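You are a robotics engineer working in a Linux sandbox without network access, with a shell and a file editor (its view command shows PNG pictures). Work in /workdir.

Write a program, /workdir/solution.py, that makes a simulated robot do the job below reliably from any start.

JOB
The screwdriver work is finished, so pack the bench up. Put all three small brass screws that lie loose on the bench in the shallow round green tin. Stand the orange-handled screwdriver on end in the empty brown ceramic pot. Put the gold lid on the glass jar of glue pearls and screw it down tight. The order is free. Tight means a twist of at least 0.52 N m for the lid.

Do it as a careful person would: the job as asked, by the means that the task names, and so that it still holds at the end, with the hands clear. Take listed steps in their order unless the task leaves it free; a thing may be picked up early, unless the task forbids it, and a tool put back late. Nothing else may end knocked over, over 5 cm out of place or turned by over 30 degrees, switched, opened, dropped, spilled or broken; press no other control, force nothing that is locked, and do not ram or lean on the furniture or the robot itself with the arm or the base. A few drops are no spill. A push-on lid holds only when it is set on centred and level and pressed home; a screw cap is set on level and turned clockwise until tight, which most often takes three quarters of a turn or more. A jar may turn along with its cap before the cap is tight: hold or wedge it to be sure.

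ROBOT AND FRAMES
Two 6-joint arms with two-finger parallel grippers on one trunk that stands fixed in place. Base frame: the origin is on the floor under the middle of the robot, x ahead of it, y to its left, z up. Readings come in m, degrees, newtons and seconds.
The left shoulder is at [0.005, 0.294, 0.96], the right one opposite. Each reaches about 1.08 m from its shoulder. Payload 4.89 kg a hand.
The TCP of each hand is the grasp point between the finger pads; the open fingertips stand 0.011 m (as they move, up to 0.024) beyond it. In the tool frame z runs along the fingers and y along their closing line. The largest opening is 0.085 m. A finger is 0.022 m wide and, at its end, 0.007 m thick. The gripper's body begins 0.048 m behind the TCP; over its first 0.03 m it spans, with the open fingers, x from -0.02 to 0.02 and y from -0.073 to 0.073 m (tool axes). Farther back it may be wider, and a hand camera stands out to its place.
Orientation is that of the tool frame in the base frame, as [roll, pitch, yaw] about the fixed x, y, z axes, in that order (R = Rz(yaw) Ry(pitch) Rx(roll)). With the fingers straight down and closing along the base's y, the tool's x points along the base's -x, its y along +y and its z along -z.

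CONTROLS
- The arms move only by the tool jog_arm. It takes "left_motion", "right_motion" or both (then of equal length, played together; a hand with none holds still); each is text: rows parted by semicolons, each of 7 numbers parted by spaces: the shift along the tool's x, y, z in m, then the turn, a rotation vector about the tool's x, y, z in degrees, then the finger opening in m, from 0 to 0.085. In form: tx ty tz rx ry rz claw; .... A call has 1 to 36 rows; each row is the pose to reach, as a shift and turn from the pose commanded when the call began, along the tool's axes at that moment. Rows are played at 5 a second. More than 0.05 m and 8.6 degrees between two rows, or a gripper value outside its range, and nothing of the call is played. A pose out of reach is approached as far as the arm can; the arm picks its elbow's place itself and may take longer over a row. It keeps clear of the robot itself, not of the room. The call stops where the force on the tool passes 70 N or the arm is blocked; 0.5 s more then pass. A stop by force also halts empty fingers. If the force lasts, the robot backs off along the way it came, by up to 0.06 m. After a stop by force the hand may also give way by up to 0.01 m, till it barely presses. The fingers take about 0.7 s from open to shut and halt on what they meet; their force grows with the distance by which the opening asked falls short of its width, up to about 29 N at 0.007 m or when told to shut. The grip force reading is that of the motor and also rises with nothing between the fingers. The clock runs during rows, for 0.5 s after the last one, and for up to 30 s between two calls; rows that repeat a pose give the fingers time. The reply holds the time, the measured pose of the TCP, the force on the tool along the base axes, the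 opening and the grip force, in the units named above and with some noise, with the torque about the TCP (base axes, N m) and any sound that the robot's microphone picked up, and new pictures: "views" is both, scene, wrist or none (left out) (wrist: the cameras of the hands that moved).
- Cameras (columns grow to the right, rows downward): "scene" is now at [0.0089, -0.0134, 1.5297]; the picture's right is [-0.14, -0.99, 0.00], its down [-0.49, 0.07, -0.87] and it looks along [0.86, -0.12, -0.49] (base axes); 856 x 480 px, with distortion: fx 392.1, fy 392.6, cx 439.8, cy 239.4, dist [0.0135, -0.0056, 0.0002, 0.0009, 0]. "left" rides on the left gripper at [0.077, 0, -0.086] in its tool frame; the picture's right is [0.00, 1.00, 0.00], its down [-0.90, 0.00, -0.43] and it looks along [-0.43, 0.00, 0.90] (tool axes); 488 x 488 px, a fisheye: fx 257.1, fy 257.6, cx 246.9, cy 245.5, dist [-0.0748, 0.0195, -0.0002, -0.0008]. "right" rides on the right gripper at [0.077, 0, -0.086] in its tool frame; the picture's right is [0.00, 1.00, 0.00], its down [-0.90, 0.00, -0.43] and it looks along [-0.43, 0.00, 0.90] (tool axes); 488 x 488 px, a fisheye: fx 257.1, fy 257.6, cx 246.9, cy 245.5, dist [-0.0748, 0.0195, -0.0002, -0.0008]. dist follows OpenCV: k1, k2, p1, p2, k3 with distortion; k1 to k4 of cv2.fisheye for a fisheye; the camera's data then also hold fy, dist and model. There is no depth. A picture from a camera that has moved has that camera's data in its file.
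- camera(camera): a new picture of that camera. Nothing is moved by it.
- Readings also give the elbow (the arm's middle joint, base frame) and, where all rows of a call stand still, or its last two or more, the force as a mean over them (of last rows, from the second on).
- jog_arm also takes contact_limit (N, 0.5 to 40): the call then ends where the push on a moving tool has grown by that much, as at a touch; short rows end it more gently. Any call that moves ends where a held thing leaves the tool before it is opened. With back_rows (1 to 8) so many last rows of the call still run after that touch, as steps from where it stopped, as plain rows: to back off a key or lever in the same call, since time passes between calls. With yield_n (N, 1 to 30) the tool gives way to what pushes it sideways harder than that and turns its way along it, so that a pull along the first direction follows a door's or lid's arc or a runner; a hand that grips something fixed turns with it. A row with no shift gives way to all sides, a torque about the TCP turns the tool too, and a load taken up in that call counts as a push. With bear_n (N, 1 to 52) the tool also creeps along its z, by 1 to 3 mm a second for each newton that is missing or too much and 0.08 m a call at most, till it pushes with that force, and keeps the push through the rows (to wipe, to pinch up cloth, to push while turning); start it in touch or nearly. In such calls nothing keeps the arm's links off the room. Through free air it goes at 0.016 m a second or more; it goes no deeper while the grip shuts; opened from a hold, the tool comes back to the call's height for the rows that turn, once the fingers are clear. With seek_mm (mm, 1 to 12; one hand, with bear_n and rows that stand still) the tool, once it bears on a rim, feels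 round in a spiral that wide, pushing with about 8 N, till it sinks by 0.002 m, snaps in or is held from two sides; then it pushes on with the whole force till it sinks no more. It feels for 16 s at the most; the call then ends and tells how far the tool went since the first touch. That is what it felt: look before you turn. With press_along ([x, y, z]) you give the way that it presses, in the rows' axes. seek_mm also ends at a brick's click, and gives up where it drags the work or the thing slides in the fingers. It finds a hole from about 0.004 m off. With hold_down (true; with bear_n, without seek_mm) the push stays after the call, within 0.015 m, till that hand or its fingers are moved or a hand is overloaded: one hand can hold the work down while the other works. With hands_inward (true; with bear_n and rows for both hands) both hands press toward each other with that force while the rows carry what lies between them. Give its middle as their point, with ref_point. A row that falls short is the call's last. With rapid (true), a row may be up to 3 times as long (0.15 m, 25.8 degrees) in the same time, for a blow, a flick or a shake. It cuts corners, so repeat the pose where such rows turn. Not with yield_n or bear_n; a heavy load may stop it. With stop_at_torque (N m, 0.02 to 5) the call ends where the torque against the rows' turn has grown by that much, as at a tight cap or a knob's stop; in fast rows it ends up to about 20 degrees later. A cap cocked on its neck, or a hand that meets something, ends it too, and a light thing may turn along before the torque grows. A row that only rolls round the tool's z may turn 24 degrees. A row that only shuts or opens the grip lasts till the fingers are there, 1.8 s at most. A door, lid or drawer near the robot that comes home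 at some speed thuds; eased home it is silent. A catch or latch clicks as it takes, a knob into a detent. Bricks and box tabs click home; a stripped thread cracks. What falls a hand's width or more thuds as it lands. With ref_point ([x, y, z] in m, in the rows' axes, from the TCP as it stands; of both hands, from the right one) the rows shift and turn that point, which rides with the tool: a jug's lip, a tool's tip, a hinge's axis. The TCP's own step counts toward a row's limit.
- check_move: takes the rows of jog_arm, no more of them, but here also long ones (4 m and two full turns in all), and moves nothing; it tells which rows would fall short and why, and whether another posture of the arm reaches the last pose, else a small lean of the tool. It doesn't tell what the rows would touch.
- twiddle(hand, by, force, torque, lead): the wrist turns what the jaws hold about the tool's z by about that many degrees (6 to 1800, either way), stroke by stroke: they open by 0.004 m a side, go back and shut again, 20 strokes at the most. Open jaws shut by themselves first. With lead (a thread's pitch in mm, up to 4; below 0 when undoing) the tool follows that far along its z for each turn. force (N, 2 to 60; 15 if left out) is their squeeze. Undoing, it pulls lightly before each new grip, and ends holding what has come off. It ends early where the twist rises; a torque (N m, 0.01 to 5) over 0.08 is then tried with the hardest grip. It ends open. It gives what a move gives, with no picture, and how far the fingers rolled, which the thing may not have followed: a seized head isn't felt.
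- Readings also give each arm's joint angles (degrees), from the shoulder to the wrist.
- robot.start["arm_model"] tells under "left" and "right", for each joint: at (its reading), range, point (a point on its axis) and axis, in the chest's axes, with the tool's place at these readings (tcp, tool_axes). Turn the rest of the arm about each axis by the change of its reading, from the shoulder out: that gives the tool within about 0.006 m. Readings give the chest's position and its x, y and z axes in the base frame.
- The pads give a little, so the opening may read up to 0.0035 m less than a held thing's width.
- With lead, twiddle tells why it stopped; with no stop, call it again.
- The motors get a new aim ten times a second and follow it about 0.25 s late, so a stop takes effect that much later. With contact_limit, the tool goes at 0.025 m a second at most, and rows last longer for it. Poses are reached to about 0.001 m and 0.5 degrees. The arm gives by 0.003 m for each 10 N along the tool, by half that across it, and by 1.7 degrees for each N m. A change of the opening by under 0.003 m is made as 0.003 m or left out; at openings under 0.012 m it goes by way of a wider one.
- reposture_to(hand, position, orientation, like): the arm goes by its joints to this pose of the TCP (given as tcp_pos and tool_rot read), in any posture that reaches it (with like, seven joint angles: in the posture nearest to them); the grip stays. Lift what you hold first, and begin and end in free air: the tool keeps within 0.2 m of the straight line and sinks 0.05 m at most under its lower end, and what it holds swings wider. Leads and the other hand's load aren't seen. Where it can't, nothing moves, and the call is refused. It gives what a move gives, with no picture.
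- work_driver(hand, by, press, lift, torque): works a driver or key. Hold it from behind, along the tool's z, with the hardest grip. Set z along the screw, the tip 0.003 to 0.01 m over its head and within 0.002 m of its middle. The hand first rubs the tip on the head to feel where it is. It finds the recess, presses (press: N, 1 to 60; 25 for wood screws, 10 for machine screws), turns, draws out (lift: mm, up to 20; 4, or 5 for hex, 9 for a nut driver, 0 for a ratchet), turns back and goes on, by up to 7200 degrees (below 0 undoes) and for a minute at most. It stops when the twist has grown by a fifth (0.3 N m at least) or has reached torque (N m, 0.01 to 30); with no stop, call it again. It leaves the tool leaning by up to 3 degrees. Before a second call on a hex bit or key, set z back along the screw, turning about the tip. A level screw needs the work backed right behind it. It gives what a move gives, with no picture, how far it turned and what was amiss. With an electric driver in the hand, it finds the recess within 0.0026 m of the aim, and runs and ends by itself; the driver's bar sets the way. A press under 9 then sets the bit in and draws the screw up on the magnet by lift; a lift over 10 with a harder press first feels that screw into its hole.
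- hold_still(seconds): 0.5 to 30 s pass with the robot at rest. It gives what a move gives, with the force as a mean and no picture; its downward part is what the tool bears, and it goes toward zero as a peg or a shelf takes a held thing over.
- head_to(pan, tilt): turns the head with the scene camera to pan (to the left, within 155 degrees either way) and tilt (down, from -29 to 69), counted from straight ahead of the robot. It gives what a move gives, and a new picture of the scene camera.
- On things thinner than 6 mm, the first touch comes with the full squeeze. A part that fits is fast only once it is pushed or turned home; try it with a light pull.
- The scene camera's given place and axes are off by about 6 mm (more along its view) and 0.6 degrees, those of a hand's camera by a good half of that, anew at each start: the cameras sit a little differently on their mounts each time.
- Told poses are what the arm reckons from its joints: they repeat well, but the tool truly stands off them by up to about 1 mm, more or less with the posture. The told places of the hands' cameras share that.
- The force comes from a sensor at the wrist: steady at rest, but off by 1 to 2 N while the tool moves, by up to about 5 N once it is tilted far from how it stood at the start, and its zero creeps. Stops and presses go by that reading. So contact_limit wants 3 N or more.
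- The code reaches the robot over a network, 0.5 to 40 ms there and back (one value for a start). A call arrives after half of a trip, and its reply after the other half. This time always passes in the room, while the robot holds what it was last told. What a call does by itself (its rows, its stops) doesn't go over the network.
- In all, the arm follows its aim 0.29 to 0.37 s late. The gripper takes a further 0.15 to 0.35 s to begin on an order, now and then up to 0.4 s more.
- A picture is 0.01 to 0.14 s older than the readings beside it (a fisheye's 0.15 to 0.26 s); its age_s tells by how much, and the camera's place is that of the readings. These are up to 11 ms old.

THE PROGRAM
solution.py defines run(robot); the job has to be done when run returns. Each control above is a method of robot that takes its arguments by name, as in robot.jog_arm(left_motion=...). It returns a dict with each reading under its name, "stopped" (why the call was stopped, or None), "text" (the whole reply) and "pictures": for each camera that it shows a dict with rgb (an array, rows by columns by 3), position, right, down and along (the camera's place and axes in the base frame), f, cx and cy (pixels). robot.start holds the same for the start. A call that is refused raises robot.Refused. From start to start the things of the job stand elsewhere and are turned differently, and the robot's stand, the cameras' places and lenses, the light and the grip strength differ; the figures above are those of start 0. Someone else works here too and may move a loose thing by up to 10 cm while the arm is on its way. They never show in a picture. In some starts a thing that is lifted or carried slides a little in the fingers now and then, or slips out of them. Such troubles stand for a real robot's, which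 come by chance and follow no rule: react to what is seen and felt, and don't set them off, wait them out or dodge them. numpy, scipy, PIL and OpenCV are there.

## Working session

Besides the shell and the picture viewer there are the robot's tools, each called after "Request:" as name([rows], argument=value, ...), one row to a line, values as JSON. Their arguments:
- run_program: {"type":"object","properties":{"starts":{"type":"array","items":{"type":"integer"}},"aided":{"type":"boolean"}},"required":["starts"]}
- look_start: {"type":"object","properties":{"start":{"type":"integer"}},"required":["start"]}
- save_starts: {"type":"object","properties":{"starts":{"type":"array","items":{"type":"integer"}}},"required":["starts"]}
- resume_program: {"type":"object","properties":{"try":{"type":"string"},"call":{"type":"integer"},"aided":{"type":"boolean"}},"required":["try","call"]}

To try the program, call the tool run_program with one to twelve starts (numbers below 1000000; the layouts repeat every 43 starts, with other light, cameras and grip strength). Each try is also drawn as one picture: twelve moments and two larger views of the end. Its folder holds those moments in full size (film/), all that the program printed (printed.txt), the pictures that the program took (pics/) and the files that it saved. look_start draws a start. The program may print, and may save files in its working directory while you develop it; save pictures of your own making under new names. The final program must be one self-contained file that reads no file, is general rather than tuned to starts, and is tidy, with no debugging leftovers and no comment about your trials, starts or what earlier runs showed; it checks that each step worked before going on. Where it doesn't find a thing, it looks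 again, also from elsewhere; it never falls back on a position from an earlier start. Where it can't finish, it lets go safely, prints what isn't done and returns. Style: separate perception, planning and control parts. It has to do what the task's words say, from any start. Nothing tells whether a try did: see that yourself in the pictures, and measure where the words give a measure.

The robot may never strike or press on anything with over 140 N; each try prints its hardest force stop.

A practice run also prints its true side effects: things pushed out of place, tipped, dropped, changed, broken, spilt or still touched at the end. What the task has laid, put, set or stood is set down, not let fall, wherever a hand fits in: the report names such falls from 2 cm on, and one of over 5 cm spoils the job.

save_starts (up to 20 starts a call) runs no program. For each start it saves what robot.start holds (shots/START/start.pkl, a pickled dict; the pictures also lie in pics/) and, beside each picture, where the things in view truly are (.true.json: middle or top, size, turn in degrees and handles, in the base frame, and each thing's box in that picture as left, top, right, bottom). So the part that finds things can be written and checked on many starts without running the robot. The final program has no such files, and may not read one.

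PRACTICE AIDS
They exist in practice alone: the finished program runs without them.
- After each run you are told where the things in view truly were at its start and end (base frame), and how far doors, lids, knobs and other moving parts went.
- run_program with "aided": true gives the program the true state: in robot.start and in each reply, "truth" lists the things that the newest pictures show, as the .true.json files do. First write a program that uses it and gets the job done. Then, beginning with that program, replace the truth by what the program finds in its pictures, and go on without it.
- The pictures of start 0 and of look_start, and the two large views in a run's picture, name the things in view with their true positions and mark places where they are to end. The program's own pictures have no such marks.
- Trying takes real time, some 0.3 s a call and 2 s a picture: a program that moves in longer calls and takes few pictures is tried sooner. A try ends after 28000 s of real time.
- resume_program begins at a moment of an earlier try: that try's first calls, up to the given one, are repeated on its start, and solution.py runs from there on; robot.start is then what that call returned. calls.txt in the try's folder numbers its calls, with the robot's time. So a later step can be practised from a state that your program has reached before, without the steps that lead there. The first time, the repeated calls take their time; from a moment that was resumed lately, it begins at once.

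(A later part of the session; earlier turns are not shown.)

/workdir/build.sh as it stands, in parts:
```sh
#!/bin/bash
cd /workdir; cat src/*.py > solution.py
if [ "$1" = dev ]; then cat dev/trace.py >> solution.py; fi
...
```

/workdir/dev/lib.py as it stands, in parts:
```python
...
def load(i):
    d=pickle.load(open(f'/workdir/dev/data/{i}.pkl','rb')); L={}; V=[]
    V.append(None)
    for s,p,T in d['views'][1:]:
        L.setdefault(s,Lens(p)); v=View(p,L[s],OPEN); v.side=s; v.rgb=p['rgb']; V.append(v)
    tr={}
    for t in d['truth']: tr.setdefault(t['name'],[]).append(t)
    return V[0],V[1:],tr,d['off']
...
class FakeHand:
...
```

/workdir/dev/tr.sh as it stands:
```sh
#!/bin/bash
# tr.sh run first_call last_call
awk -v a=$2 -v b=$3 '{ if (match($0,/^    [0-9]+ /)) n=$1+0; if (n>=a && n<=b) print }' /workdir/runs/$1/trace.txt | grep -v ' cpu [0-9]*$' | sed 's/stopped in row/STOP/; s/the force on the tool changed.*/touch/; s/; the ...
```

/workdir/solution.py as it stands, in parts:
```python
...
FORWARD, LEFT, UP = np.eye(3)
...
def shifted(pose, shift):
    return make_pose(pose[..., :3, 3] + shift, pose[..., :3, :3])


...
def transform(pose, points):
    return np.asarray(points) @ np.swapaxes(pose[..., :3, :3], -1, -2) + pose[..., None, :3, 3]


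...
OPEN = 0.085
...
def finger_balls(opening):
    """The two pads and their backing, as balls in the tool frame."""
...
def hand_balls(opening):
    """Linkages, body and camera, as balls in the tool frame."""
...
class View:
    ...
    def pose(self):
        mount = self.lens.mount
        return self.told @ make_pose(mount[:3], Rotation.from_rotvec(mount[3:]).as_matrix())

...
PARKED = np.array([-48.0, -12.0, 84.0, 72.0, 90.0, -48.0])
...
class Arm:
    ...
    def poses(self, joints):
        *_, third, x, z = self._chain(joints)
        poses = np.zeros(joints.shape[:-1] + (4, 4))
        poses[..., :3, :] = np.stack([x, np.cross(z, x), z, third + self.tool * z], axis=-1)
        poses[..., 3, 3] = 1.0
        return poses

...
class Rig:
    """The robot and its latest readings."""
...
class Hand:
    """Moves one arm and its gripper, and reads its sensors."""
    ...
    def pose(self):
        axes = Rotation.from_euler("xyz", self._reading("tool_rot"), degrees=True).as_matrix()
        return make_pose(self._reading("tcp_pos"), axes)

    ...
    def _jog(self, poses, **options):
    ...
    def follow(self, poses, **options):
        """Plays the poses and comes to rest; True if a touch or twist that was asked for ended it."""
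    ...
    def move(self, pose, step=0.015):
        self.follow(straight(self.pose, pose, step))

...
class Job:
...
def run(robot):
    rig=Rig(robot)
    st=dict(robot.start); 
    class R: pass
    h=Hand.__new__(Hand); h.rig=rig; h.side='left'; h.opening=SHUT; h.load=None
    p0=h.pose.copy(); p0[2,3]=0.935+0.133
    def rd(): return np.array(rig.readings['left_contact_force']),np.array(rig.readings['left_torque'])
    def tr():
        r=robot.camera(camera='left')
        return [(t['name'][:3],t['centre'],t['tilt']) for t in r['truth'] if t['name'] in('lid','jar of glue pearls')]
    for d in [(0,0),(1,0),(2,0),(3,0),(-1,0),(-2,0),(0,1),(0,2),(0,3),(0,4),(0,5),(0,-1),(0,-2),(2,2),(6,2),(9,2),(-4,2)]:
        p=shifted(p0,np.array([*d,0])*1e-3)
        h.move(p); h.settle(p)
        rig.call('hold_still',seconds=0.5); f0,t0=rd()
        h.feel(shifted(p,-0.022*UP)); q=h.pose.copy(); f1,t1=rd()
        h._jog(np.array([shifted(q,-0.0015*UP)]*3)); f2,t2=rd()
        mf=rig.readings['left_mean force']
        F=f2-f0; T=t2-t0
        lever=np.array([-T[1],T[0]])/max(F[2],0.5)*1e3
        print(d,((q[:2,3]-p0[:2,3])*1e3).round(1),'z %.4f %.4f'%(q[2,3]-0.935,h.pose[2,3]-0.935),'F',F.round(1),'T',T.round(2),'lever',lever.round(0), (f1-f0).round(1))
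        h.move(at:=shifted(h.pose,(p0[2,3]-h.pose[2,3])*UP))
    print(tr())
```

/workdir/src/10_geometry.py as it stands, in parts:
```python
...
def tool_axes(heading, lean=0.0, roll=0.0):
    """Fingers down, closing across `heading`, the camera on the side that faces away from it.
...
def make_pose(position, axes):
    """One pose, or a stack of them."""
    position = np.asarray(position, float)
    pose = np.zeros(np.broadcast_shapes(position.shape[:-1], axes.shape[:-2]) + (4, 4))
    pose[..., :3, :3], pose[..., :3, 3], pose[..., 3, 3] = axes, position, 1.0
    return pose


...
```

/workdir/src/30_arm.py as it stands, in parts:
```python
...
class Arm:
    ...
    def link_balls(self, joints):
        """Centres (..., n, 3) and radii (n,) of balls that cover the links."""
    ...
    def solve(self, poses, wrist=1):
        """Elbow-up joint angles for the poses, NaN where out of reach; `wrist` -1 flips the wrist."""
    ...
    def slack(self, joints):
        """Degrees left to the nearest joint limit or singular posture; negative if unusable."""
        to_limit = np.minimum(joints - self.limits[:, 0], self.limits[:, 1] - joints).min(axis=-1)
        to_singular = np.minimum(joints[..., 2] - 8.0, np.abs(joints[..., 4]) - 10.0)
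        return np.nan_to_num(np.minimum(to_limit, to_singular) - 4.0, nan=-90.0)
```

Request:
resume_program(try="runs/015_start3", call=88, aided=true)

```text
start 3: the program ran to its end; ended at 368 s after 87 calls; force stops 0; side effects: glue jar was pushed out of place; glue jar/cap is still touched; picture: runs/017_start3/film.png
truly, at the start (base frame, m): green tin middle [0.888, -0.298, 0.945], turned 132.0 degrees; cross screwdriver middle [0.734, 0.18, 0.95], turned -101.0 degrees; brush jar middle [0.869, 0.008, 0.977], turned 108.0 degrees; jar of glue pearls middle [0.923, 0.308, 0.989], turned -163.0 degrees
truly, at the end (base frame, m): green tin middle [0.888, -0.298, 0.945], turned 132.0 degrees; cross screwdriver middle [0.734, 0.18, 0.95], turned -101.0 degrees; brush jar middle [0.869, 0.008, 0.977], turned 108.0 degrees; jar of glue pearls middle [0.802, 0.153, 0.999], turned -163.0 degrees; lid middle [0.802, 0.153, 1.052], turned -110.0 degrees; loose bare key middle [0.955, 0.027, 0.973], turned -90.0 degrees; loose bare key middle [0.988, 0.027, 0.973], turned -90.0 degrees; key cradle middle [0.988, 0.015, 0.951], turned -90.0 degrees; loose bare key middle [1.021, 0.027, 0.973], turned -90.0 degrees; mixing cup middle [1.02, 0.31, 0.978], turned -90.0 degrees; electric glue pot middle [1.157, 0.15, 0.997], turned -90.0 degrees; glue pot liner middle [1.175, 0.15, 1.056], turned -90.0 degrees; kitchen scale middle [1.07, 0.48, 0.944], turned -90.0 degrees
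truly, parts that move: glue pot switch turns from -14 (shut) to 14 (open) degrees: -14 at the start, -14 to -14 on the way, -14 at the end
(0, 0) [ 0.1 -0.1] z 0.1296 0.1295 F [-0.2 -0.3  4.2] T [ 0.   -0.1   0.01] lever [24.  0.] [-0.8 -0.1  0.6]
(1, 0) [ 1.4 -0.2] z 0.1295 0.1278 F [ 0.2 -0.7  0.2] T [ 0.06 -0.04  0.02] lever [ 80. 120.] [ 0.  -0.3  0.6]
(2, 0) [ 1.9 -0.4] z 0.1210 0.1210 F [0.5 0.1 3.2] T [-0.02  0.04  0.01] lever [-12.  -6.] [-0.1  0.   1.3]
(3, 0) [3.3 0.6] z 0.1213 0.1211 F [-0.1  0.7  4.1] T [-0.05 -0.01  0.01] lever [  2. -12.] [0.  0.4 0.5]
(-1, 0) [-1.3  0.5] z 0.1211 0.1210 F [0.  0.  4.3] T [ 0.04  0.01 -0.01] lever [-2.  9.] [ 0.1 -0.2  0.7]
(-2, 0) [-1.9 -0.6] z 0.1210 0.1210 F [-0.6  0.2  4.8] T [ 0.02 -0.06  0.01] lever [12.  4.] [-0.1  0.   0.9]
(0, 1) [0.1 1.2] z 0.1210 0.1210 F [-0.1  0.1  4.6] T [0.   0.02 0.03] lever [-4.  0.] [0.  0.1 0.9]
(0, 2) [0.6 1.5] z 0.1209 0.1209 F [-0.2  0.6  4.1] T [-0.06 -0.03  0.02] lever [  7. -15.] [-0.2  0.5  0.2]
(0, 3) [0.  3.3] z 0.1211 0.1211 F [-0.2  0.6  4.4] T [-0.04  0.    0.01] lever [-0. -9.] [-0.2  0.5  0.5]
(0, 4) [0.3 4.1] z 0.1211 0.1210 F [-0.4  0.1  4.6] T [ 0.03 -0.02  0.03] lever [4. 7.] [-0.3 -0.2  0.6]
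(0, 5) [0.7 4.8] z 0.1212 0.1211 F [0.1 0.8 4.2] T [-0.06  0.03  0.03] lever [ -7. -14.] [0.2 0.6 0.6]
(0, -1) [ 0.2 -0.8] z 0.1210 0.1210 F [-0.2  0.   4.8] T [ 0.01  0.   -0.02] lever [-0.  2.] [-0.1 -0.3  1.4]
(0, -2) [ 0.  -2.5] z 0.1210 0.1210 F [-0.4  0.   4.6] T [ 0.02 -0.02  0.01] lever [4. 4.] [-0.3  0.   1.4]
(2, 2) [2.  2.6] z 0.1211 0.1211 F [0.2 0.3 3.8] T [-0.02  0.06  0.  ] lever [-16.  -5.] [ 0.  -0.1  0.4]
(6, 2) [5.4 1.4] z 0.1211 0.1210 F [-0.1  0.   5.1] T [0.06 0.03 0.01] lever [-6. 12.] [ 0.5 -0.1  1.1]
(9, 2) [9.2 1.8] z 0.1212 0.1211 F [-0.4  0.   4.3] T [ 0.03  0.   -0.01] lever [-0.  7.] [-0.2 -0.1  0.4]
(-4, 2) [-4.   2.1] z 0.1210 0.1209 F [-0.9  0.2  4.2] T [ 0.  -0.1  0. ] lever [24.  0.] [-0.7 -0.1  0.2]
[('jar', [0.802, 0.153, 0.999], 0), ('lid', [0.802, 0.153, 1.052], 0)]
```

```bash
cd /workdir && python3 - <<'E'
s=open('solution.py').read()
s=s.replace("[(0,0),(1,0),(2,0),(3,0),(-1,0),(-2,0),(0,1),(0,2),(0,3),(0,4),(0,5),(0,-1),(0,-2),(2,2),(6,2),(9,2),(-4,2)]","[(-1,0),(-3,0),(-6,0),(-9,0),(2,4),(2,7),(2,-4),(2,-8),(7,0),(10,0),(6,4),(-1,-3),(2.5,0)]")
s=s.replace("        h.move(at:=","        if h.pose[2,3]<0.935+0.128: break\n        h.move(at:=")
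s=s.replace("    print(tr())\n","""    q=h.pose.copy()
    for k in (0,1,2,3,4):
        h._jog(np.array([shifted(q,k*0.001*UP)]*4)); print(k,'z %.4f'%(h.pose[2,3]-0.935),rig.readings['left_mean force'],rd())
    print(tr())
""")
open('solution.py','w').write(s)
E
grep -A14 "^pick jar" runs/015_start3/trace.txt | head -20 | cut -c1-130
```

```text
pick jar cpu 56
transfer jar cpu 56
  -> left (0.9266 0.3107 0.0845 h-10 l6 r0) o0.085 cost 1.5
    70 209s l jog 21  (0.9203 0.3113 0.1449 h-10 l6 r0) w0.0853 [0.2, 0.3, -0.2] Tz -0.01 
    71 camera left pic 19
relocate jar cpu 56
  -> jar (0.9270 0.3097 h0) fit 0.73 err (4 2) z0.054 yaw+163 tilt0
transfer jar cpu 57
  -> left (0.9270 0.3097 0.0845 h-10 l6 r0) o0.085 cost 1.3
    72 210s l jog 4  (0.9205 0.3113 0.1440 h-10 l6 r0) w0.0853 [0.5, 0.4, -0.6] Tz -0.03 
    73 216s l jog 22 c (0.9278 0.3101 0.0843 h-10 l6 r0) w0.0853 [0.5, -0.1, 0.2] Tz 0.0 
    74 218s l jog 3  (0.9278 0.3102 0.0846 h-10 l6 r0) w0.0676 [0.2, 0.7, -0.1] Tz -0.02 
    75 219s l jog 3  (0.9257 0.3101 0.0991 h-10 l6 r0) w0.0676 [0.6, -0.1, -2.3] Tz -0.02 
place cpu 57
set_down cpu 57
```

Request:
resume_program(try="runs/015_start3", call=88, aided=true)

```text
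start 3: the program ran to its end; ended at 334 s after 70 calls; force stops 0; side effects: glue jar/cap is still touched; picture: runs/018_start3/film.png
truly, at the start (base frame, m): green tin middle [0.888, -0.298, 0.945], turned 132.0 degrees; cross screwdriver middle [0.734, 0.18, 0.95], turned -101.0 degrees; brush jar middle [0.869, 0.008, 0.977], turned 108.0 degrees; jar of glue pearls middle [0.923, 0.308, 0.989], turned -163.0 degrees
truly, at the end (base frame, m): green tin middle [0.888, -0.298, 0.945], turned 132.0 degrees; cross screwdriver middle [0.734, 0.18, 0.95], turned -101.0 degrees; brush jar middle [0.869, 0.008, 0.977], turned 108.0 degrees; jar of glue pearls middle [0.809, 0.151, 0.993], turned -163.0 degrees; lid middle [0.809, 0.151, 1.046], turned -110.0 degrees; loose bare key middle [0.955, 0.027, 0.973], turned -90.0 degrees; loose bare key middle [0.988, 0.027, 0.973], turned -90.0 degrees; key cradle middle [0.988, 0.015, 0.951], turned -90.0 degrees; loose bare key middle [1.021, 0.027, 0.973], turned -90.0 degrees; mixing cup middle [1.02, 0.31, 0.978], turned -90.0 degrees; electric glue pot middle [1.157, 0.15, 0.997], turned -90.0 degrees; glue pot liner middle [1.175, 0.15, 1.056], turned -90.0 degrees; kitchen scale middle [1.07, 0.48, 0.944], turned -90.0 degrees; key lead middle [1.095, -0.171, 0.944], turned -90.0 degrees
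truly, parts that move: glue pot switch turns from -14 (shut) to 14 (open) degrees: -14 at the start, -14 to -14 on the way, -14 at the end; kitchen scale tare button slides from 0 (shut) to 2 (open) mm: -0 at the start, -0 to -0 on the way, -0 at the end
(-1, 0) [-1.7  0. ] z 0.1296 0.1293 F [-0.2 -0.3  2.4] T [ 0.01 -0.12 -0.01] lever [50.  4.] [-0.4 -0.4  0.7]
(-3, 0) [-3.6 -0.2] z 0.1296 0.1295 F [-0.2  0.1  2.6] T [-0.02 -0.09  0.02] lever [35. -8.] [-0.5  0.1  0.6]
(-6, 0) [-6.1 -0.2] z 0.1295 0.1294 F [-0.8  0.2  4.1] T [ 0.01 -0.09  0.01] lever [22.  2.] [-0.3 -0.2  0.8]
(-9, 0) [-8.7 -1. ] z 0.1297 0.1296 F [-0.2  0.   2.8] T [ 0.   -0.06 -0.01] lever [21.  0.] [-0.2  0.1  0.9]
(2, 4) [2.  4.4] z 0.1295 0.1294 F [0.3 0.2 4.6] T [-0.06  0.02  0.  ] lever [ -4. -13.] [0.2 0.2 1.3]
(2, 7) [2.8 6.6] z 0.1293 0.1292 F [-0.3  0.3  3.7] T [-0.05 -0.06  0.  ] lever [ 16. -14.] [-0.4  0.2  1.7]
(2, -4) [ 1.5 -3.9] z 0.1294 0.1293 F [-0.1 -0.1  2.8] T [ 0.06 -0.04  0.01] lever [14. 21.] [-0.2 -0.6  0.5]
(2, -8) [ 2.5 -7.6] z 0.1295 0.1295 F [ 0.2 -0.4  4.4] T [ 0.1   0.02 -0.02] lever [-5. 23.] [-0.1 -0.3  1. ]
(7, 0) [ 6.8 -0.1] z 0.1294 0.1294 F [0.9 1.1 3. ] T [-0.17  0.13  0.01] lever [-43. -57.] [0.5 1.  0.7]
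(10, 0) [10.1  0.1] z 0.1294 0.1294 F [0.6 0.2 2.5] T [-0.04  0.08 -0.01] lever [-32. -16.] [0.5 0.  0.7]
(6, 4) [6.7 3.7] z 0.1294 0.1294 F [ 0.1 -0.2  3.9] T [ 0.01  0.08 -0.02] lever [-21.   3.] [ 0.  -0.5  0.6]
(-1, -3) [-1.2 -2.9] z 0.1296 0.1295 F [-0.7  0.   2.8] T [ 0.01 -0.17  0.01] lever [61.  4.] [-0.6 -0.3  0.6]
(2.5, 0) [2.3 0. ] z 0.1210 0.1209 F [ 0.7 -0.1  3. ] T [ 0.01  0.08 -0.01] lever [-27.   3.] [ 0.6 -0.2  1.2]
0 z 0.1209 [0.7, -0.75, 2.99] (array([ 0.7, -0.8,  3.2]), array([ 0.11,  0.09, -0.03]))
1 z 0.1209 [0.67, -0.77, 3.09] (array([ 0.8, -0.5,  3.1]), array([ 0.06,  0.11, -0.02]))
2 z 0.1212 [0.6, -0.84, -1.26] (array([ 0.6, -1. , -1.7]), array([ 0.13,  0.11, -0.02]))
3 z 0.1242 [0.58, -0.66, -2.02] (array([ 0.6, -0.5, -2.3]), array([ 0.06,  0.11, -0.01]))
4 z 0.1249 [0.3, -0.55, -2.22] (array([ 0.3, -0.3, -2.3]), array([ 0.03,  0.07, -0.01]))
[('jar', [0.809, 0.151, 0.993], 0), ('lid', [0.809, 0.151, 1.046], 0)]
```

```bash
cd /workdir && dev/tr.sh 015_start12 176 192 330; for r in 014_start1 015_start0 015_start2 015_start4 015_start12; do echo $r; awk '/^screw_down/,/^stand_driver/' runs/$r/trace.txt | grep -E "jog [0-9]+ bs" | awk '{print $1,$5,$10,$11,$(NF>20?18:17)}' | tr '\n' ';' | cut -c1-250; awk '/^screw_down/,/^stand_driver/' runs/$r/trace.txt | grep -oE "stopped in row [0-9]+.{0,60}" ; done
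```

```text
    176 camera left pic 36
  -> screwdriver (0.6070 0.0905 h77) fit 0.82 err (-1 -2) z0.015 yaw-0 tilt0
  -> left (0.6065 0.0880 0.0280 h78 l-20 r0) o0.055 cost 0.5
    177 511s l jog 5  (0.6102 0.1079 0.0846 h78 l-20 r0) w0.0547 [-0.6, 0.0, -0.1] Tz 0.05 
    178 516s l jog 22 c (0.6071 0.0876 0.0279 h78 l-20 r0) w0.0547 [-0.9, 0.4, 0.1] Tz 0.08 
    179 518s l jog 3  (0.6069 0.0876 0.0283 h78 l-20 r0) w0.0274 [-1.7, -0.1, 0.5] Tz 0.14 
    180 520s l jog 5  (0.6097 0.0978 0.0543 h78 l-20 r0) w0.0274 [-1.1, -0.1, -0.7] Tz 0.06 
    181 524s l jog 19  (0.6294 -0.0067 0.2238 h52 l16 r-15) w0.0274 [-0.1, -1.2, -1.2] Tz 0.09 
    182 529s l jog 19  (0.7343 0.0592 0.2006 h30 l69 r-1) w0.0274 [1.8, -4.0, -0.7] Tz 0.61 
    183 camera left pic 37
  LOAD screwdriver pic 37 true-expected in tool mm [-2. -0. -1.] tilt 90
  -> pot (0.7300 0.0568 h0) fit 0.98 err (-1 -0) z0.042 yaw+12 tilt0
    184 530s l jog 4  (0.7190 0.0502 0.2002 h30 l70 r0) w0.0274 [1.9, -3.9, -0.3] Tz 0.59 
    185 537s l jog 33 c (0.7196 0.0505 0.1003 h31 l70 r-1) w0.0274 [2.2, -4.0, 1.0] Tz 0.59 STOP 30 (left hand): touch
    186 538s l jog 3  (0.7198 0.0506 0.1001 h31 l70 r-1) w0.0395 [2.1, -3.6, 0.3] Tz 0.58 
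    187 541s l jog 9  (0.6704 0.0227 0.1206 h31 l70 r-1) w0.0399 [1.9, -3.8, -0.5] Tz 0.57 
    188 543s l jog 3  (0.6703 0.0229 0.1206 h31 l70 r-1) w0.0851 [2.5, -3.9, 0.7] Tz 0.63 
    189 544s l jog 3  (0.6667 0.0205 0.1229 h30 l70 r-1) w0.0851 [3.7, -4.9, -0.4] Tz 0.71 left hand out of reach, approached as far as the arm can: row 1 (row 1: the arm would meet the robot's body; short by 0.009 m and 0.0 degrees)
!! stand_driver the left arm fell short by 0.025 m, 0 degrees 
    190 545s l jog 20  (0.6666 0.0207 0.1277 h30 l70 r-1) w0.0847 [6.0, -5.3, -1.7] Tz 0.75 left hand out of reach, approached as far as the arm can: row 1 (row 1: the arm would meet the robot's body; short by 0.018 m and 0.0 degrees)
!! survey the left arm fell short by 0.306 m, 89 degrees 
    191 546s l jog 20  (0.6664 0.0204 0.1279 h31 l70 r-1) w0.0847 [6.3, -6.7, -1.1] Tz 0.86 left hand out of reach, approached as far as the arm can: row 1 (row 1: the arm would meet the robot's body; short by 0.021 m and 0.0 degrees)
!! survey the left arm fell short by 0.306 m, 90 degrees 
    192 547s l jog 20  (0.6663 0.0205 0.1280 h31 l70 r-1) w0.0847 [5.3, -5.5, -1.2] Tz 0.68 left hand out of reach, approached as far as the arm can: row 1 (row 1: the arm would meet the robot's body; short by 0.021 m and 0.0 degrees)
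!! survey the left arm fell short by 0.306 m, 90 degrees 
014_start1
138 30 h10 l0 Tz;143 30 h10 l0 Tz;148 30 h33 l0 -0.28;
stopped in row 24 (left hand): the torque grew by the amount asked; the comma
015_start0
195 30 h-40 l0 Tz;200 30 h-40 l0 Tz;205 30 h-18 l0 -0.33;
stopped in row 25 (left hand): the torque grew by the amount asked; the comma
stopped in row 10 (left hand): the force on the tool changed by as much as wa
015_start2
135 30 h-40 l0 Tz;140 30 h-40 l0 Tz;144 30 h-18 l0 -0.3;
stopped in row 25 (left hand): the torque grew by the amount asked; the comma
stopped in row 9 (left hand): the force on the tool changed by as much as wa
015_start4
104 30 h-30 l0 Tz;109 30 h-30 l0 Tz;114 30 h-8 l0 -0.3;
stopped in row 24 (left hand): the torque grew by the amount asked; the comma
stopped in row 9 (left hand): the force on the tool changed by as much as wa
015_start12
136 30 h-30 l0 Tz;142 30 h-30 l0 Tz;147 30 h-8 l0 -0.29;
stopped in row 24 (left hand): the torque grew by the amount asked; the comma
stopped in row 9 (left hand): the force on the tool changed by as much as wa
```

```bash
cd /workdir && cat > /tmp/b.py <<'E'
exec(open('/workdir/dev/lib.py').read())
np.set_printoptions(precision=3,suppress=True,linewidth=150)
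h=FakeHand('left')
T=make_pose([0.6667,0.0205,0.935+0.1229],tool_axes(30,70,-1))
j=h.arm.solve(T); print(j, h.arm.slack(j)); print(h.arm.limits.T)
c,r=h.arm.link_balls(j); print(np.column_stack([c,r])); print(h.arm.base,h.arm.upper,h.arm.fore,h.arm.tool,h.arm.wrist,h.arm.wrist_offset,h.arm.upper_offset)
E
python3 /tmp/b.py; ls runs/015_start12/film | head -20
```

```text
[ 39.495  36.464  89.895 171.65  150.916  41.226] 15.083862793152491
[[-170.  -95.    2.  -66. -170. -175.]
 [ 170.  112.  164.  273.  170.  175.]]
[[ 0.05   0.249  1.097  0.06 ]
 [ 0.089  0.217  1.165  0.06 ]
 [ 0.128  0.185  1.234  0.06 ]
 [ 0.167  0.153  1.302  0.08 ]
 [ 0.255  0.259  1.302  0.08 ]
 [ 0.29   0.231  1.269  0.05 ]
 [ 0.325  0.202  1.236  0.05 ]
 [ 0.359  0.173  1.202  0.05 ]
 [ 0.394  0.145  1.169  0.05 ]
 [ 0.429  0.116  1.136  0.05 ]
 [ 0.464  0.087  1.103  0.05 ]
 [ 0.499  0.059  1.07   0.062]
 [ 0.456  0.007  1.07   0.048]
 [ 0.413 -0.045  1.07   0.064]
 [ 0.44  -0.067  1.105  0.048]
 [ 0.468 -0.09   1.141  0.064]]
[0.06 0.42 0.96] 0.425035672318248 0.391945642215094 0.24206736999999998 0.10006402999999997 -0.13396039999999995 -0.13801725
00_0s.png
01_18s.png
02_49s.png
03_94s.png
04_119s.png
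05_159s.png
06_193s.png
07_264s.png
08_319s.png
09_378s.png
10_469s.png
11_552s.png
```

View /workdir/runs/015_start12/film.png

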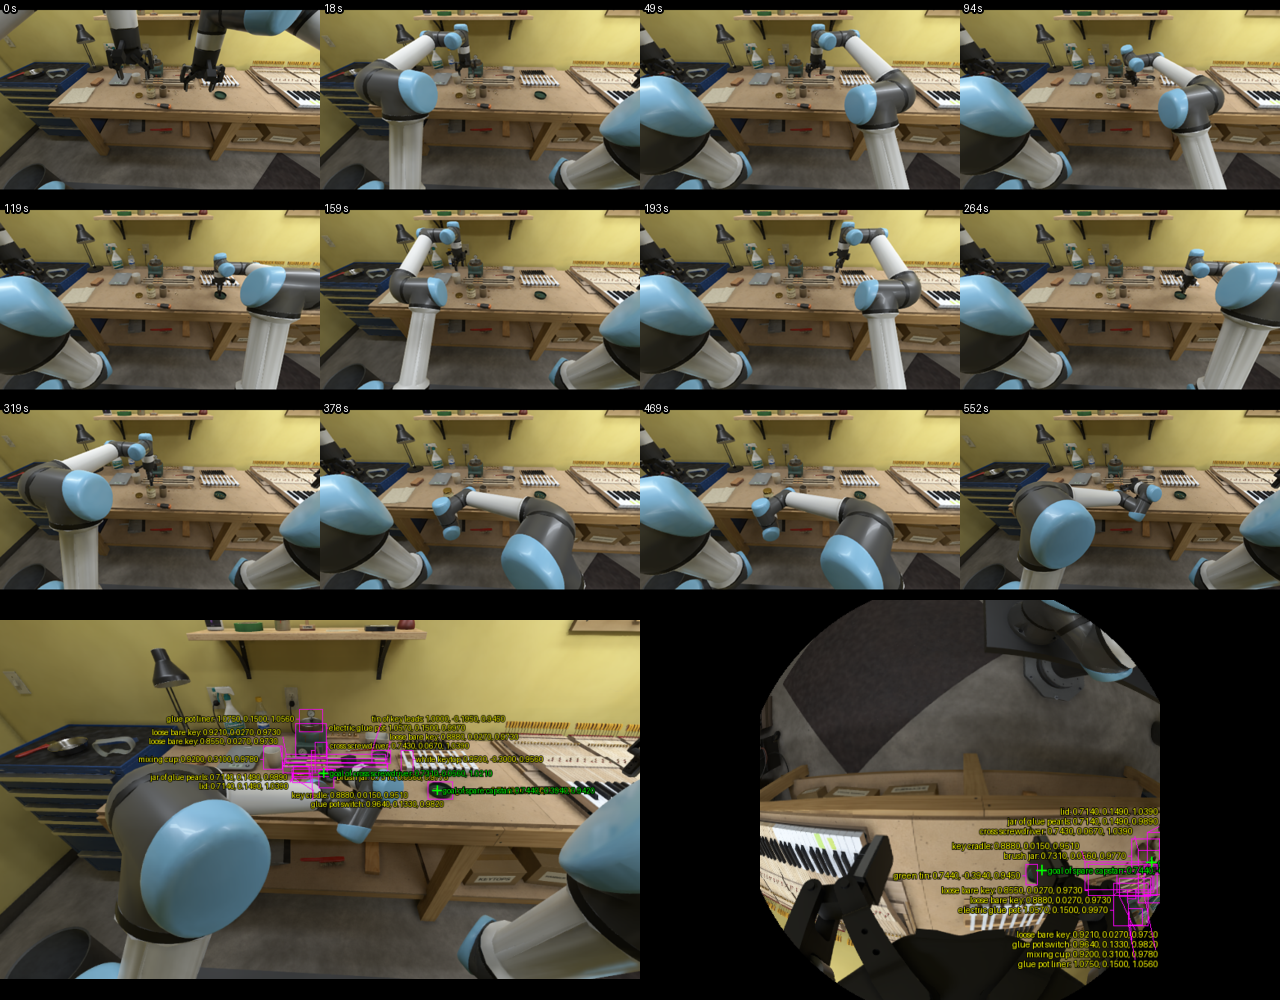

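```bash
cd /workdir && cat >> /tmp/b.py <<'E'
def selfgap(j,opening=OPEN):
    tool=np.vstack([finger_balls(opening),hand_balls(opening)])
    C=transform(h.arm.poses(j),tool[:,:3]); c,r=h.arm.link_balls(j)
    d=np.linalg.norm(C[...,:,None,:]-c[...,None,:12,:],axis=-1)-tool[:,3][:,None]-r[:12]
    return d
d=selfgap(j); i=np.unravel_index(d.argmin(),d.shape); print(d.min(),i,np.vstack([finger_balls(OPEN),hand_balls(OPEN)])[i[0]])
for j5 in (90,110,120,130,135,140,145,150,160):
    out=[]
    for j4 in (-60,-30,0,30,60,90,120,150,180,210,240,270):
        J=np.array([[0,30,90,j4,j5,j6] for j6 in range(-180,180,15)],float)
        out.append(selfgap(J).min())
    print(j5,(np.array(out)*1e3).round())
for j5 in (-30,-60,-90,-110,-120,-130,-140,-150):
    out=[]
    for j4 in (-60,-30,0,30,60,90,120,150,180,210,240,270):
        J=np.array([[0,30,90,j4,j5,j6] for j6 in range(-180,180,15)],float)
        out.append(selfgap(J).min())
    print(j5,(np.array(out)*1e3).round())
E
python3 /tmp/b.py | tail -19
cat src/*.py > solution.py && cat >> solution.py <<'E'

def run(robot):
    import pickle
    rig=Rig(robot); rng=np.random.default_rng(0); out=[]
    H=[Hand(rig,s) for s in ('left','right')]
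    def go(h,j):
        J=np.linspace(h.joints,j,60)[1:]; h.follow(h.arm.poses(J))
    for h in H: go(h,PARKED)
    h=H[0]
    for k in range(260):
        # straight joint-space lines from the parked posture
        if k%2: tgt=np.array([rng.uniform(-30,0),rng.uniform(-10,10),rng.uniform(60,90),rng.uniform(-60,260),rng.uniform(110,165),rng.uniform(-170,170)])
        else: tgt=np.array([rng.uniform(20,90),rng.uniform(-30,50),rng.uniform(50,140),0,rng.uniform(70,110),rng.uniform(-90,90)]); tgt[3]=tgt[1]+tgt[2]
        J=np.linspace(h.joints,tgt,37)[1:]
        local=np.linalg.inv(h.pose)@h.arm.poses(J)
        rows=np.column_stack([local[:,:3,3],Rotation.from_matrix(local[:,:3,:3]).as_rotvec(degrees=True),np.full(36,0.085)])
        try: r=robot.check_move(left_motion=';'.join(' '.join('%.5f'%v for v in row) for row in rows))
        except robot.Refused as e: out.append((J,'REF '+str(e))); continue
        out.append((J,r['text']))
    pickle.dump(out,open('probe.pkl','wb')); print(out[0][1][:600]); print(out[1][1][:600]); print(r.keys())
E
```

```text
[0.06 0.42 0.96] 0.425035672318248 0.391945642215094 0.24206736999999998 0.10006402999999997 -0.13396039999999995 -0.13801725
-0.0010831225899076008 (np.int64(66), np.int64(11)) [ 0.007  0.058 -0.087  0.012]
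90 [ 14. -18.  17.  61.  68.  68.  68.  68.  68.  68.  68.  49.]
110 [-38. -48. -20.  28.  44.  44.  44.  44.  44.  44.  44.  35.]
120 [-64. -66. -33.  13.  22.  22.  22.  22.  22.  22.  22.  14.]
130 [-58. -55. -38.  -3.   1.   1.   1.   1.   1.   1.   1.  -8.]
135 [-60. -50. -38.  -9.  -8.  -8.  -8.  -8.  -8.  -8.  -8. -19.]
140 [-56. -58. -42. -18. -18. -18. -18. -18. -18. -18. -18. -28.]
145 [-64. -64. -49. -26. -26. -26. -26. -26. -26. -26. -26. -36.]
150 [-70. -64. -51. -35. -35. -35. -35. -35. -35. -35. -35. -43.]
160 [-77. -63. -53. -49. -49. -49. -49. -49. -49. -49. -49. -52.]
-30 [93. 95. 95. 95. 95. 95. 95. 95. 95. 95. 82. 80.]
-60 [84. 84. 84. 84. 84. 84. 84. 84. 84. 66. 64. 68.]
-90 [ 68.  68.  68.  68.  68.  68.  68.  61.  17. -18.  14.  49.]
-110 [ 44.  44.  44.  44.  44.  44.  44.  28. -20. -48. -38.  35.]
-120 [ 22.  22.  22.  22.  22.  22.  22.  13. -33. -66. -64.  14.]
-130 [  1.   1.   1.   1.   1.   1.   1.  -3. -38. -55. -58.  -8.]
-140 [-18. -18. -18. -18. -18. -18. -18. -18. -42. -58. -56. -28.]
-150 [-35. -35. -35. -35. -35. -35. -35. -35. -51. -64. -70. -43.]
```

Request:
run_program(starts=[12])

```text
start 12: the program ran to its end; ended at 27 s after 264 calls; force stops 0; side effects: none; picture: runs/019_start12/film.png
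truly, at the start (base frame, m): green tin middle [0.742, -0.395, 0.945], turned -61.0 degrees; cross screwdriver middle [0.608, 0.093, 0.95], turned 78.0 degrees; brush jar middle [0.731, 0.057, 0.977], turned -12.0 degrees; jar of glue pearls middle [0.714, 0.149, 0.989], turned -83.0 degrees
truly, at the end (base frame, m): green tin middle [0.742, -0.395, 0.945], turned -61.0 degrees; cross screwdriver middle [0.608, 0.093, 0.95], turned 78.0 degrees; brush jar middle [0.731, 0.057, 0.977], turned -12.0 degrees; jar of glue pearls middle [0.714, 0.149, 0.989], turned -83.0 degrees
left hand would fall short: row 33, 34, 35, 36 (row 33: the arm would meet the robot's body; short by 0.008 m and 0.0 degrees; no clear posture reaches the last pose from here; it does with the tool turned by [-28.0, 5.0, 8.0] degrees about the base axes)
left hand would fall short: row 31, 32, 33, 34, 35, 36 (row 31: the arm would meet the robot's body; short by 0.013 m and 6.0 degrees; no clear posture reaches the last pose from here; it does with the tool turned by [-10.0, -2.0, -11.0] degrees about the base axes)
dict_keys(['stopped', 'text', 'every row is in reach', 'pictures'])
```

```bash
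cd /workdir && cat > /tmp/b2.py <<'E'
exec(open('/workdir/dev/lib.py').read())
import re
np.set_printoptions(precision=3,suppress=True,linewidth=150)
h=FakeHand('left')
def selfgap(j,opening=OPEN):
    tool=np.vstack([finger_balls(opening),hand_balls(opening)])
    C=transform(h.arm.poses(j),tool[:,:3]); c,r=h.arm.link_balls(j)
    return (np.linalg.norm(C[...,:,None,:]-c[...,None,:12,:],axis=-1)-tool[:,3][:,None]-r[:12]).min(axis=(-1,-2))
P=pickle.load(open('runs/019_start12/probe.pkl','rb'))
A=[];ok=[]
for k,(J,t) in enumerate(P):
    m=re.search(r'\(row (\d+): ([^;]*)',t)
    n=int(m.group(1))-1 if m else 36
    if t.startswith('REF'): continue
    if k%2:
        if m: A.append((selfgap(J[n]),*J[n].round()[3:],m.group(2)[-12:]))
        ok.append(selfgap(J[:n]).min())
print(np.sort([a[0] for a in A])); print('least gap among ok',np.sort(ok)[:20])
print([a for a in A if a[0]>0.01])
B=[];okc=[]
for k,(J,t) in enumerate(P):
    if k%2 or t.startswith('REF'): continue
    m=re.search(r'\(row (\d+): ([^;]*)',t); n=int(m.group(1))-1 if m else 36
    c,r=h.arm.link_balls(J)
    if m:
        d=np.hypot(c[n,:,0],c[n,:,1])-r; i=d.argmin(); B.append((round(d[i],3),i,c[n,i],J[n].round()[:3],m.group(2)[-12:]))
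    d=np.hypot(c[:n,:,0],c[:n,:,1])-r; okc.append(d.min())
for b in sorted(B,key=lambda b:b[0])[::3]: print(*b)
print(np.sort(okc)[:10])
E
python3 /tmp/b2.py
```

```text
[-0.047 -0.047 -0.037 -0.032 -0.023 -0.023 -0.021 -0.018 -0.018 -0.017 -0.016 -0.015 -0.009 -0.008 -0.008 -0.005 -0.005 -0.005 -0.004 -0.003 -0.003
 -0.003 -0.002 -0.002 -0.001 -0.001 -0.    -0.     0.     0.     0.     0.001  0.002  0.002  0.003  0.004  0.005  0.007  0.007  0.008  0.009  0.009
  0.021  0.025  0.027  0.033  0.033  0.034  0.04   0.04   0.041  0.043  0.048  0.055  0.055  0.056]
least gap among ok [-0.051 -0.046 -0.044 -0.042 -0.038 -0.036 -0.035 -0.033 -0.032 -0.029 -0.026 -0.025 -0.025 -0.021 -0.021 -0.021 -0.019 -0.017 -0.017 -0.017]
[(np.float64(0.027059911096607075), np.float64(161.0), np.float64(141.0), np.float64(120.0), 'he shoulder)'), (np.float64(0.055926164533106615), np.float64(233.0), np.float64(112.0), np.float64(75.0), 'he shoulder)'), (np.float64(0.05537932253567898), np.float64(210.0), np.float64(113.0), np.float64(106.0), 'he shoulder)'), (np.float64(0.03382182744935591), np.float64(193.0), np.float64(135.0), np.float64(94.0), 'he shoulder)'), (np.float64(0.025430340587392034), np.float64(15.0), np.float64(138.0), np.float64(-159.0), 'he shoulder)'), (np.float64(0.05494578779302706), np.float64(209.0), np.float64(113.0), np.float64(87.0), 'this posture'), (np.float64(0.021193512578977197), np.float64(193.0), np.float64(146.0), np.float64(112.0), 'he shoulder)'), (np.float64(0.03341055094328338), np.float64(163.0), np.float64(136.0), np.float64(116.0), 'he shoulder)'), (np.float64(0.0400510128940372), np.float64(180.0), np.float64(129.0), np.float64(116.0), 'he shoulder)'), (np.float64(0.04825331539097777), np.float64(203.0), np.float64(121.0), np.float64(106.0), 'he shoulder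)'), (np.float64(0.040929450209730406), np.float64(195.0), np.float64(129.0), np.float64(82.0), 'he shoulder)'), (np.float64(0.040454777385030005), np.float64(189.0), np.float64(129.0), np.float64(99.0), 'he shoulder)'), (np.float64(0.042943498373872735), np.float64(194.0), np.float64(127.0), np.float64(135.0), 'he shoulder)'), (np.float64(0.03267347961563952), np.float64(186.0), np.float64(136.0), np.float64(96.0), 'he shoulder)')]
-0.03 15 [0.031 0.013 1.433] [ 75. -14.  95.] robot's body
-0.008 13 [-0.023 -0.051  1.193] [ 84.  15. 102.] robot's body
-0.003 15 [0.04  0.045 1.509] [ 72. -16.  85.] robot's body
0.014 13 [0.043 0.065 1.552] [71. -3. 68.] robot's body
0.034 3 [0.046 0.104 1.276] [67. 42. 73.] he other arm
0.039 3 [0.048 0.109 1.281] [66. 41. 52.] he other arm
0.049 3 [0.076 0.104 1.276] [ 61.  42. 105.] robot's body
0.058 3 [0.033 0.135 1.303] [67. 36. 90.] he other arm
0.076 3 [0.054 0.147 1.313] [61. 34. 79.] he other arm
0.08 3 [0.109 0.117 1.285] [ 54.  40. 128.] robot's body
0.089 3 [0.006 0.169 1.326] [70. 31. 88.] he other arm
0.093 3 [0.024 0.172 1.33 ] [65. 30. 58.] he other arm
0.096 13 [ 0.158 -0.026  1.476] [61.  8. 68.] he other arm
0.099 13 [0.162 0.007 1.003] [ 58.  28. 121.] robot's body
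0.107 3 [0.029 0.185 1.339] [62. 27. 58.] he other arm
0.135 13 [ 0.162 -0.115  1.268] [65. 20. 83.] he other arm
[-0.048 -0.046 -0.036 -0.036 -0.03  -0.02  -0.015 -0.01  -0.005 -0.003]
```

```bash
cd /workdir && cat >> /tmp/b2.py <<'E'
print()
for k,(J,t) in enumerate(P):
    if k%2 or t.startswith('REF'): continue
    m=re.search(r'\(row (\d+): ([^;]*)',t)
    if m and 'body' in m.group(2):
        n=int(m.group(1))-1; c,r=h.arm.link_balls(J[n]); print(J[n].round(),'elbow',c[3],'w3',c[15],'tcp',h.arm.poses(J[n])[:3,3])
E
python3 /tmp/b2.py | tail -n +27 | head -30
```

```text
[ 72. -16.  85.  69.  73.  41.] elbow [-0.107  0.488  1.369] w3 [0.04  0.045 1.509] tcp [-0.029  0.023  1.278]
[ 62. -19.  61.  43.  76.  47.] elbow [-0.125  0.475  1.363] w3 [0.05  0.153 1.651] tcp [-0.003  0.125  1.417]
[ 71.  21. 120. 140. 104.   8.] elbow [-0.02   0.233  1.358] w3 [ 0.1   -0.096  1.056] tcp [ 0.156 -0.077  0.821]
[71. -3. 68. 65. 86. 33.] elbow [-0.078  0.398  1.384] w3 [ 0.076 -0.029  1.552] tcp [ 0.061 -0.035  1.311]
[ 75. -14.  95.  81.  73. -60.] elbow [-0.1    0.482  1.373] w3 [0.031 0.013 1.433] tcp [-0.039 -0.006  1.202]
[ 69. -23.  88.  65.  86. -53.] elbow [-0.128  0.524  1.352] w3 [0.039 0.099 1.515] tcp [0.024 0.093 1.273]
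[ 67.   8. 138. 147. 101.  57.] elbow [-0.043  0.31   1.381] w3 [0.084 0.021 1.054] tcp [0.126 0.039 0.816]
[ 65. -16.  66.  51.  77. -72.] elbow [-0.114  0.465  1.369] w3 [0.062 0.103 1.618] tcp [0.013 0.08  1.382]
[ 58.  28. 121. 148.  93. -66.] elbow [0.049 0.179 1.336] w3 [ 0.216 -0.078  1.003] tcp [ 0.228 -0.07   0.761]
[ 57.  37. 129. 166. 101. -66.] elbow [0.083 0.131 1.3  ] w3 [ 0.192 -0.03   0.92 ] tcp [ 0.23  -0.006  0.682]
[ 76. -19.  96.  77.  86.  49.] elbow [-0.107  0.523  1.362] w3 [0.011 0.056 1.45 ] tcp [-0.006  0.052  1.208]
[ 69. -10.  73.  64. 100.  38.] elbow [-0.094  0.436  1.379] w3 [0.073 0.017 1.553] tcp [0.112 0.032 1.315]
[ 72.  -5.  65.  60. 109.  69.] elbow [-0.082  0.41   1.384] w3 [ 0.058 -0.008  1.577] tcp [0.131 0.016 1.348]
[ 59.  30. 114. 144.  81. -80.] elbow [0.052 0.167 1.328] w3 [ 0.226 -0.114  1.012] tcp [ 0.194 -0.134  0.773]
[ 70.  27. 111. 138. 104.  14.] elbow [-0.004  0.193  1.34 ] w3 [ 0.124 -0.145  1.048] tcp [ 0.178 -0.126  0.812]
[ 85.  -3. 119. 116. 101.   9.] elbow [-0.08   0.43   1.385] w3 [-0.032 -0.021  1.214] tcp [ 0.012 -0.017  0.976]
[ 61.  42. 105. 147.  80.   7.] elbow [0.076 0.104 1.276] w3 [ 0.229 -0.167  0.946] tcp [ 0.191 -0.188  0.708]
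[ 75.  -6. 115. 110.  82.  40.] elbow [-0.084  0.425  1.383] w3 [ 0.04  -0.028  1.251] tcp [ 0.008 -0.036  1.012]
[ 62.  32. 114. 145.  85.   6.] elbow [0.044 0.157 1.321] w3 [ 0.199 -0.125  0.998] tcp [ 0.179 -0.136  0.757]
[ 58.  28. 119. 147.  89. -76.] elbow [0.051 0.176 1.334] w3 [ 0.222 -0.087  1.005] tcp [ 0.22  -0.088  0.763]
[ 60.  38. 127. 164. 104. -41.] elbow [0.072 0.126 1.296] w3 [ 0.179 -0.05   0.919] tcp [ 0.229 -0.021  0.684]
```

```bash
cd /workdir && dev/tr.sh 015_start5 160 176 300; echo; dev/tr.sh 015_start2 24 36 260 | grep -B6 -A2 '!!' | head -30; grep -B4 -A3 'slipped' runs/015_start2/trace.txt | head -12 | cut -c1-260
```

```text
    160 camera right pic 57
    161 528s r jog 23  (0.4191 -0.6173 0.3194 h0 l0 r0) w0.0853 [0.0, 0.0, -0.2] Tz 0.03 
  -> level 0.9347 edge 0.622
     tin (0.7696 -0.4842 h0) fit 0.84 err (-1 -1) z0.010 yaw-100 tilt0
     pot (0.8249 -0.0955 h0) fit 1.01 err (-0 -1) z0.042 yaw-23 tilt0
     jar (0.8017 0.0273 h0) fit 0.65 err (-0 -2) z0.054 yaw-53 tilt0
     lid (0.7710 0.1986 h0) fit 0.72 err (1 -1) z0.007 yaw+90 tilt0
     screwdriver (0.6750 0.0615 h67) fit 0.63 err (1 -1) z0.015 yaw-0 tilt0
     screw (0.9125 -0.6460 h-81) fit 0.48 err (157 -169) z0.007 yaw+110 tilt115
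     screw (0.9475 -0.2685 h67) fit 0.46 err (192 209) z0.007 yaw-100 tilt115
     screw (0.6275 0.0070 h80) fit 0.45 err (-128 484) z0.007 yaw-87 tilt115
     screw (1.1335 -0.2385 h93) fit 0.34 err (379 238) z0.007 yaw-74 tilt115
     screw (0.9125 -0.6140 h98) fit 0.34 err (157 -137) z0.007 yaw-69 tilt115
  -> None
  -> None
  -> right (0.7782 0.0268 0.0506 h-140 l-80 r0) t80/90 cost 0.8
  -> left (0.8017 0.0273 0.0847 h-90 l6 r0) o0.085 cost 0.8
  -> None
  -> None
  -> None
  -> right (0.7788 0.0562 0.0506 h-130 l-80 r0) t90/90 cost 0.0
  -> left (0.8017 0.0273 0.0847 h-90 l6 r0) o0.085 cost 0.8
  -> left (0.8017 0.0273 0.0847 h-90 l6 r0) o0.085 cost 0.8
    162 557s l jog 24  (0.8014 0.0328 0.1464 h-90 l6 r0) w0.0853 [0.0, -0.1, -0.2] Tz -0.01 
    163 camera left pic 58
  -> jar (0.8041 0.0264 h0) fit 0.72 err (2 -3) z0.054 yaw-53 tilt0
  -> left (0.8041 0.0264 0.0847 h-90 l6 r0) o0.085 cost 0.6
    164 559s l jog 4  (0.8043 0.0328 0.1441 h-90 l6 r0) w0.0853 [-0.2, 0.0, -0.1] Tz -0.02 
    165 564s l jog 22 c (0.8037 0.0270 0.0851 h-90 l6 r0) w0.0853 [-0.5, -0.2, 0.5] Tz 0.01 
    166 566s l jog 3  (0.8038 0.0269 0.0853 h-90 l6 r0) w0.0672 [-1.9, 0.2, 2.7] Tz -0.01 
    167 568s l jog 3  (0.8045 0.0288 0.0993 h-90 l6 r0) w0.0672 [-0.1, -0.2, -2.4] Tz -0.01 
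    168 570s l jog 5  (0.7819 0.0597 0.1042 h-90 l6 r0) w0.0568 [-1.0, -0.4, 3.3] Tz 0.01 STOP 5 (left hand): the held thing left the tool
!! set_down the left arm was stopped: STOP 5 (left hand): the held thing left the tool
!! place the left arm was stopped: STOP 5 (left hand): the held thing left the tool
!! seal_jar the left arm was stopped: STOP 5 (left hand): the held thing left the tool
    169 572s l jog 5  (0.8025 0.0281 0.1067 h-90 l6 r0) w0.0548 [-2.2, 2.6, 5.8] Tz -0.04 
    170 573s l jog 2  (0.8032 0.0275 0.1069 h-90 l6 r0) w0.0548 [-3.0, 3.7, 8.3] Tz -0.07 
    171 574s l jog 2  (0.8040 0.0269 0.1069 h-90 l6 r0) w0.0548 [-3.3, 4.1, 10.6] Tz -0.04 
    172 575s l jog 16 c (0.8047 0.0259 0.1084 h-90 l6 r0) w0.0536 [-1.1, 1.7, 3.4] Tz -0.02 STOP 3 (left hand): touch
    173 576s l jog 2  (0.8041 0.0269 0.1083 h-90 l6 r0) w0.0536 [0.4, 0.8, 9.9] Tz -0.04 
!! set_down the jar did not come to rest at the height where it should 
!! recover the jar did not come to rest at the height where it should 
    174 578s l jog 4  (0.8043 0.0267 0.1083 h-90 l6 r0) w0.0536 [0.7, 1.8, 14.0] Tz -0.01 
    175 579s l jog 2  (0.8040 0.0267 0.1083 h-90 l6 r0) w0.0536 [3.4, 1.3, 19.6] Tz -0.02 
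    176 580s l jog 2  (0.8041 0.0272 0.1083 h-90 l7 r0) w0.0536 [4.1, 1.0, 24.8] Tz -0.03 

  -> right (0.8858 -0.1406 0.0273 h105 l-8 r-5) o0.028 cost 0.8
    26 94s r jog 4  (0.8791 -0.1344 0.0866 h105 l-8 r-5) w0.0276 [-0.2, -0.1, -0.4] Tz 0.01 
    27 100s r jog 23 c (0.8857 -0.1410 0.0265 h105 l-8 r-5) w0.0276 [0.3, 0.3, 0.9] Tz 0.02 STOP 23 (right hand): touch
    28 101s r jog 2  (0.8856 -0.1407 0.0275 h105 l-8 r-5) w0.0276 [0.2, 0.7, 0.4] Tz 0.02 
    29 102s r jog 3  (0.8856 -0.1407 0.0275 h105 l-8 r-5) w0.0103 [-0.1, 0.2, 0.4] Tz 0.03 
    30 104s r jog 5  (0.8822 -0.1377 0.0550 h105 l-8 r-5) w0.0000 [-0.2, -0.1, -0.5] Tz 0.0 STOP 5 (right hand): the held thing left the tool
!! pick the screw slipped out of the fingers 
!! pack_screws the screw slipped out of the fingers 
    31 110s r jog 25  (0.4169 -0.6153 0.3203 h0 l0 r0) w0.0000 [-0.3, 0.7, 0.0] Tz 0.0 
    32 115s l jog 16  (0.7667 0.3810 0.1849 h-30 l0 r0) w0.0851 [0.2, 0.4, -0.2] Tz 0.02 
    27 100s r jog 23 c (0.8857 -0.1410 0.0265 h105 l-8 r-5) w0.0276 [0.3, 0.3, 0.9] Tz 0.02 stopped in row 23 (right hand): the force on the tool changed by as much as was asked; the commanded pose now lies on the row's line, as far along as 
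    28 101s r jog 2  (0.8856 -0.1407 0.0275 h105 l-8 r-5) w0.0276 [0.2, 0.7, 0.4] Tz 0.02 
    29 102s r jog 3  (0.8856 -0.1407 0.0275 h105 l-8 r-5) w0.0103 [-0.1, 0.2, 0.4] Tz 0.03 
    30 104s r jog 5  (0.8822 -0.1377 0.0550 h105 l-8 r-5) w0.0000 [-0.2, -0.1, -0.5] Tz 0.0 stopped in row 5 (right hand): the held thing left the tool; the commanded pose is now the measured one
!! pick the screw slipped out of the fingers 
!! pack_screws the screw slipped out of the fingers 
recover cpu 33
survey cpu 33
    31 110s r jog 25  (0.4169 -0.6153 0.3203 h0 l0 r0) w0.0000 [-0.3, 0.7, 0.0] Tz 0.0 
```

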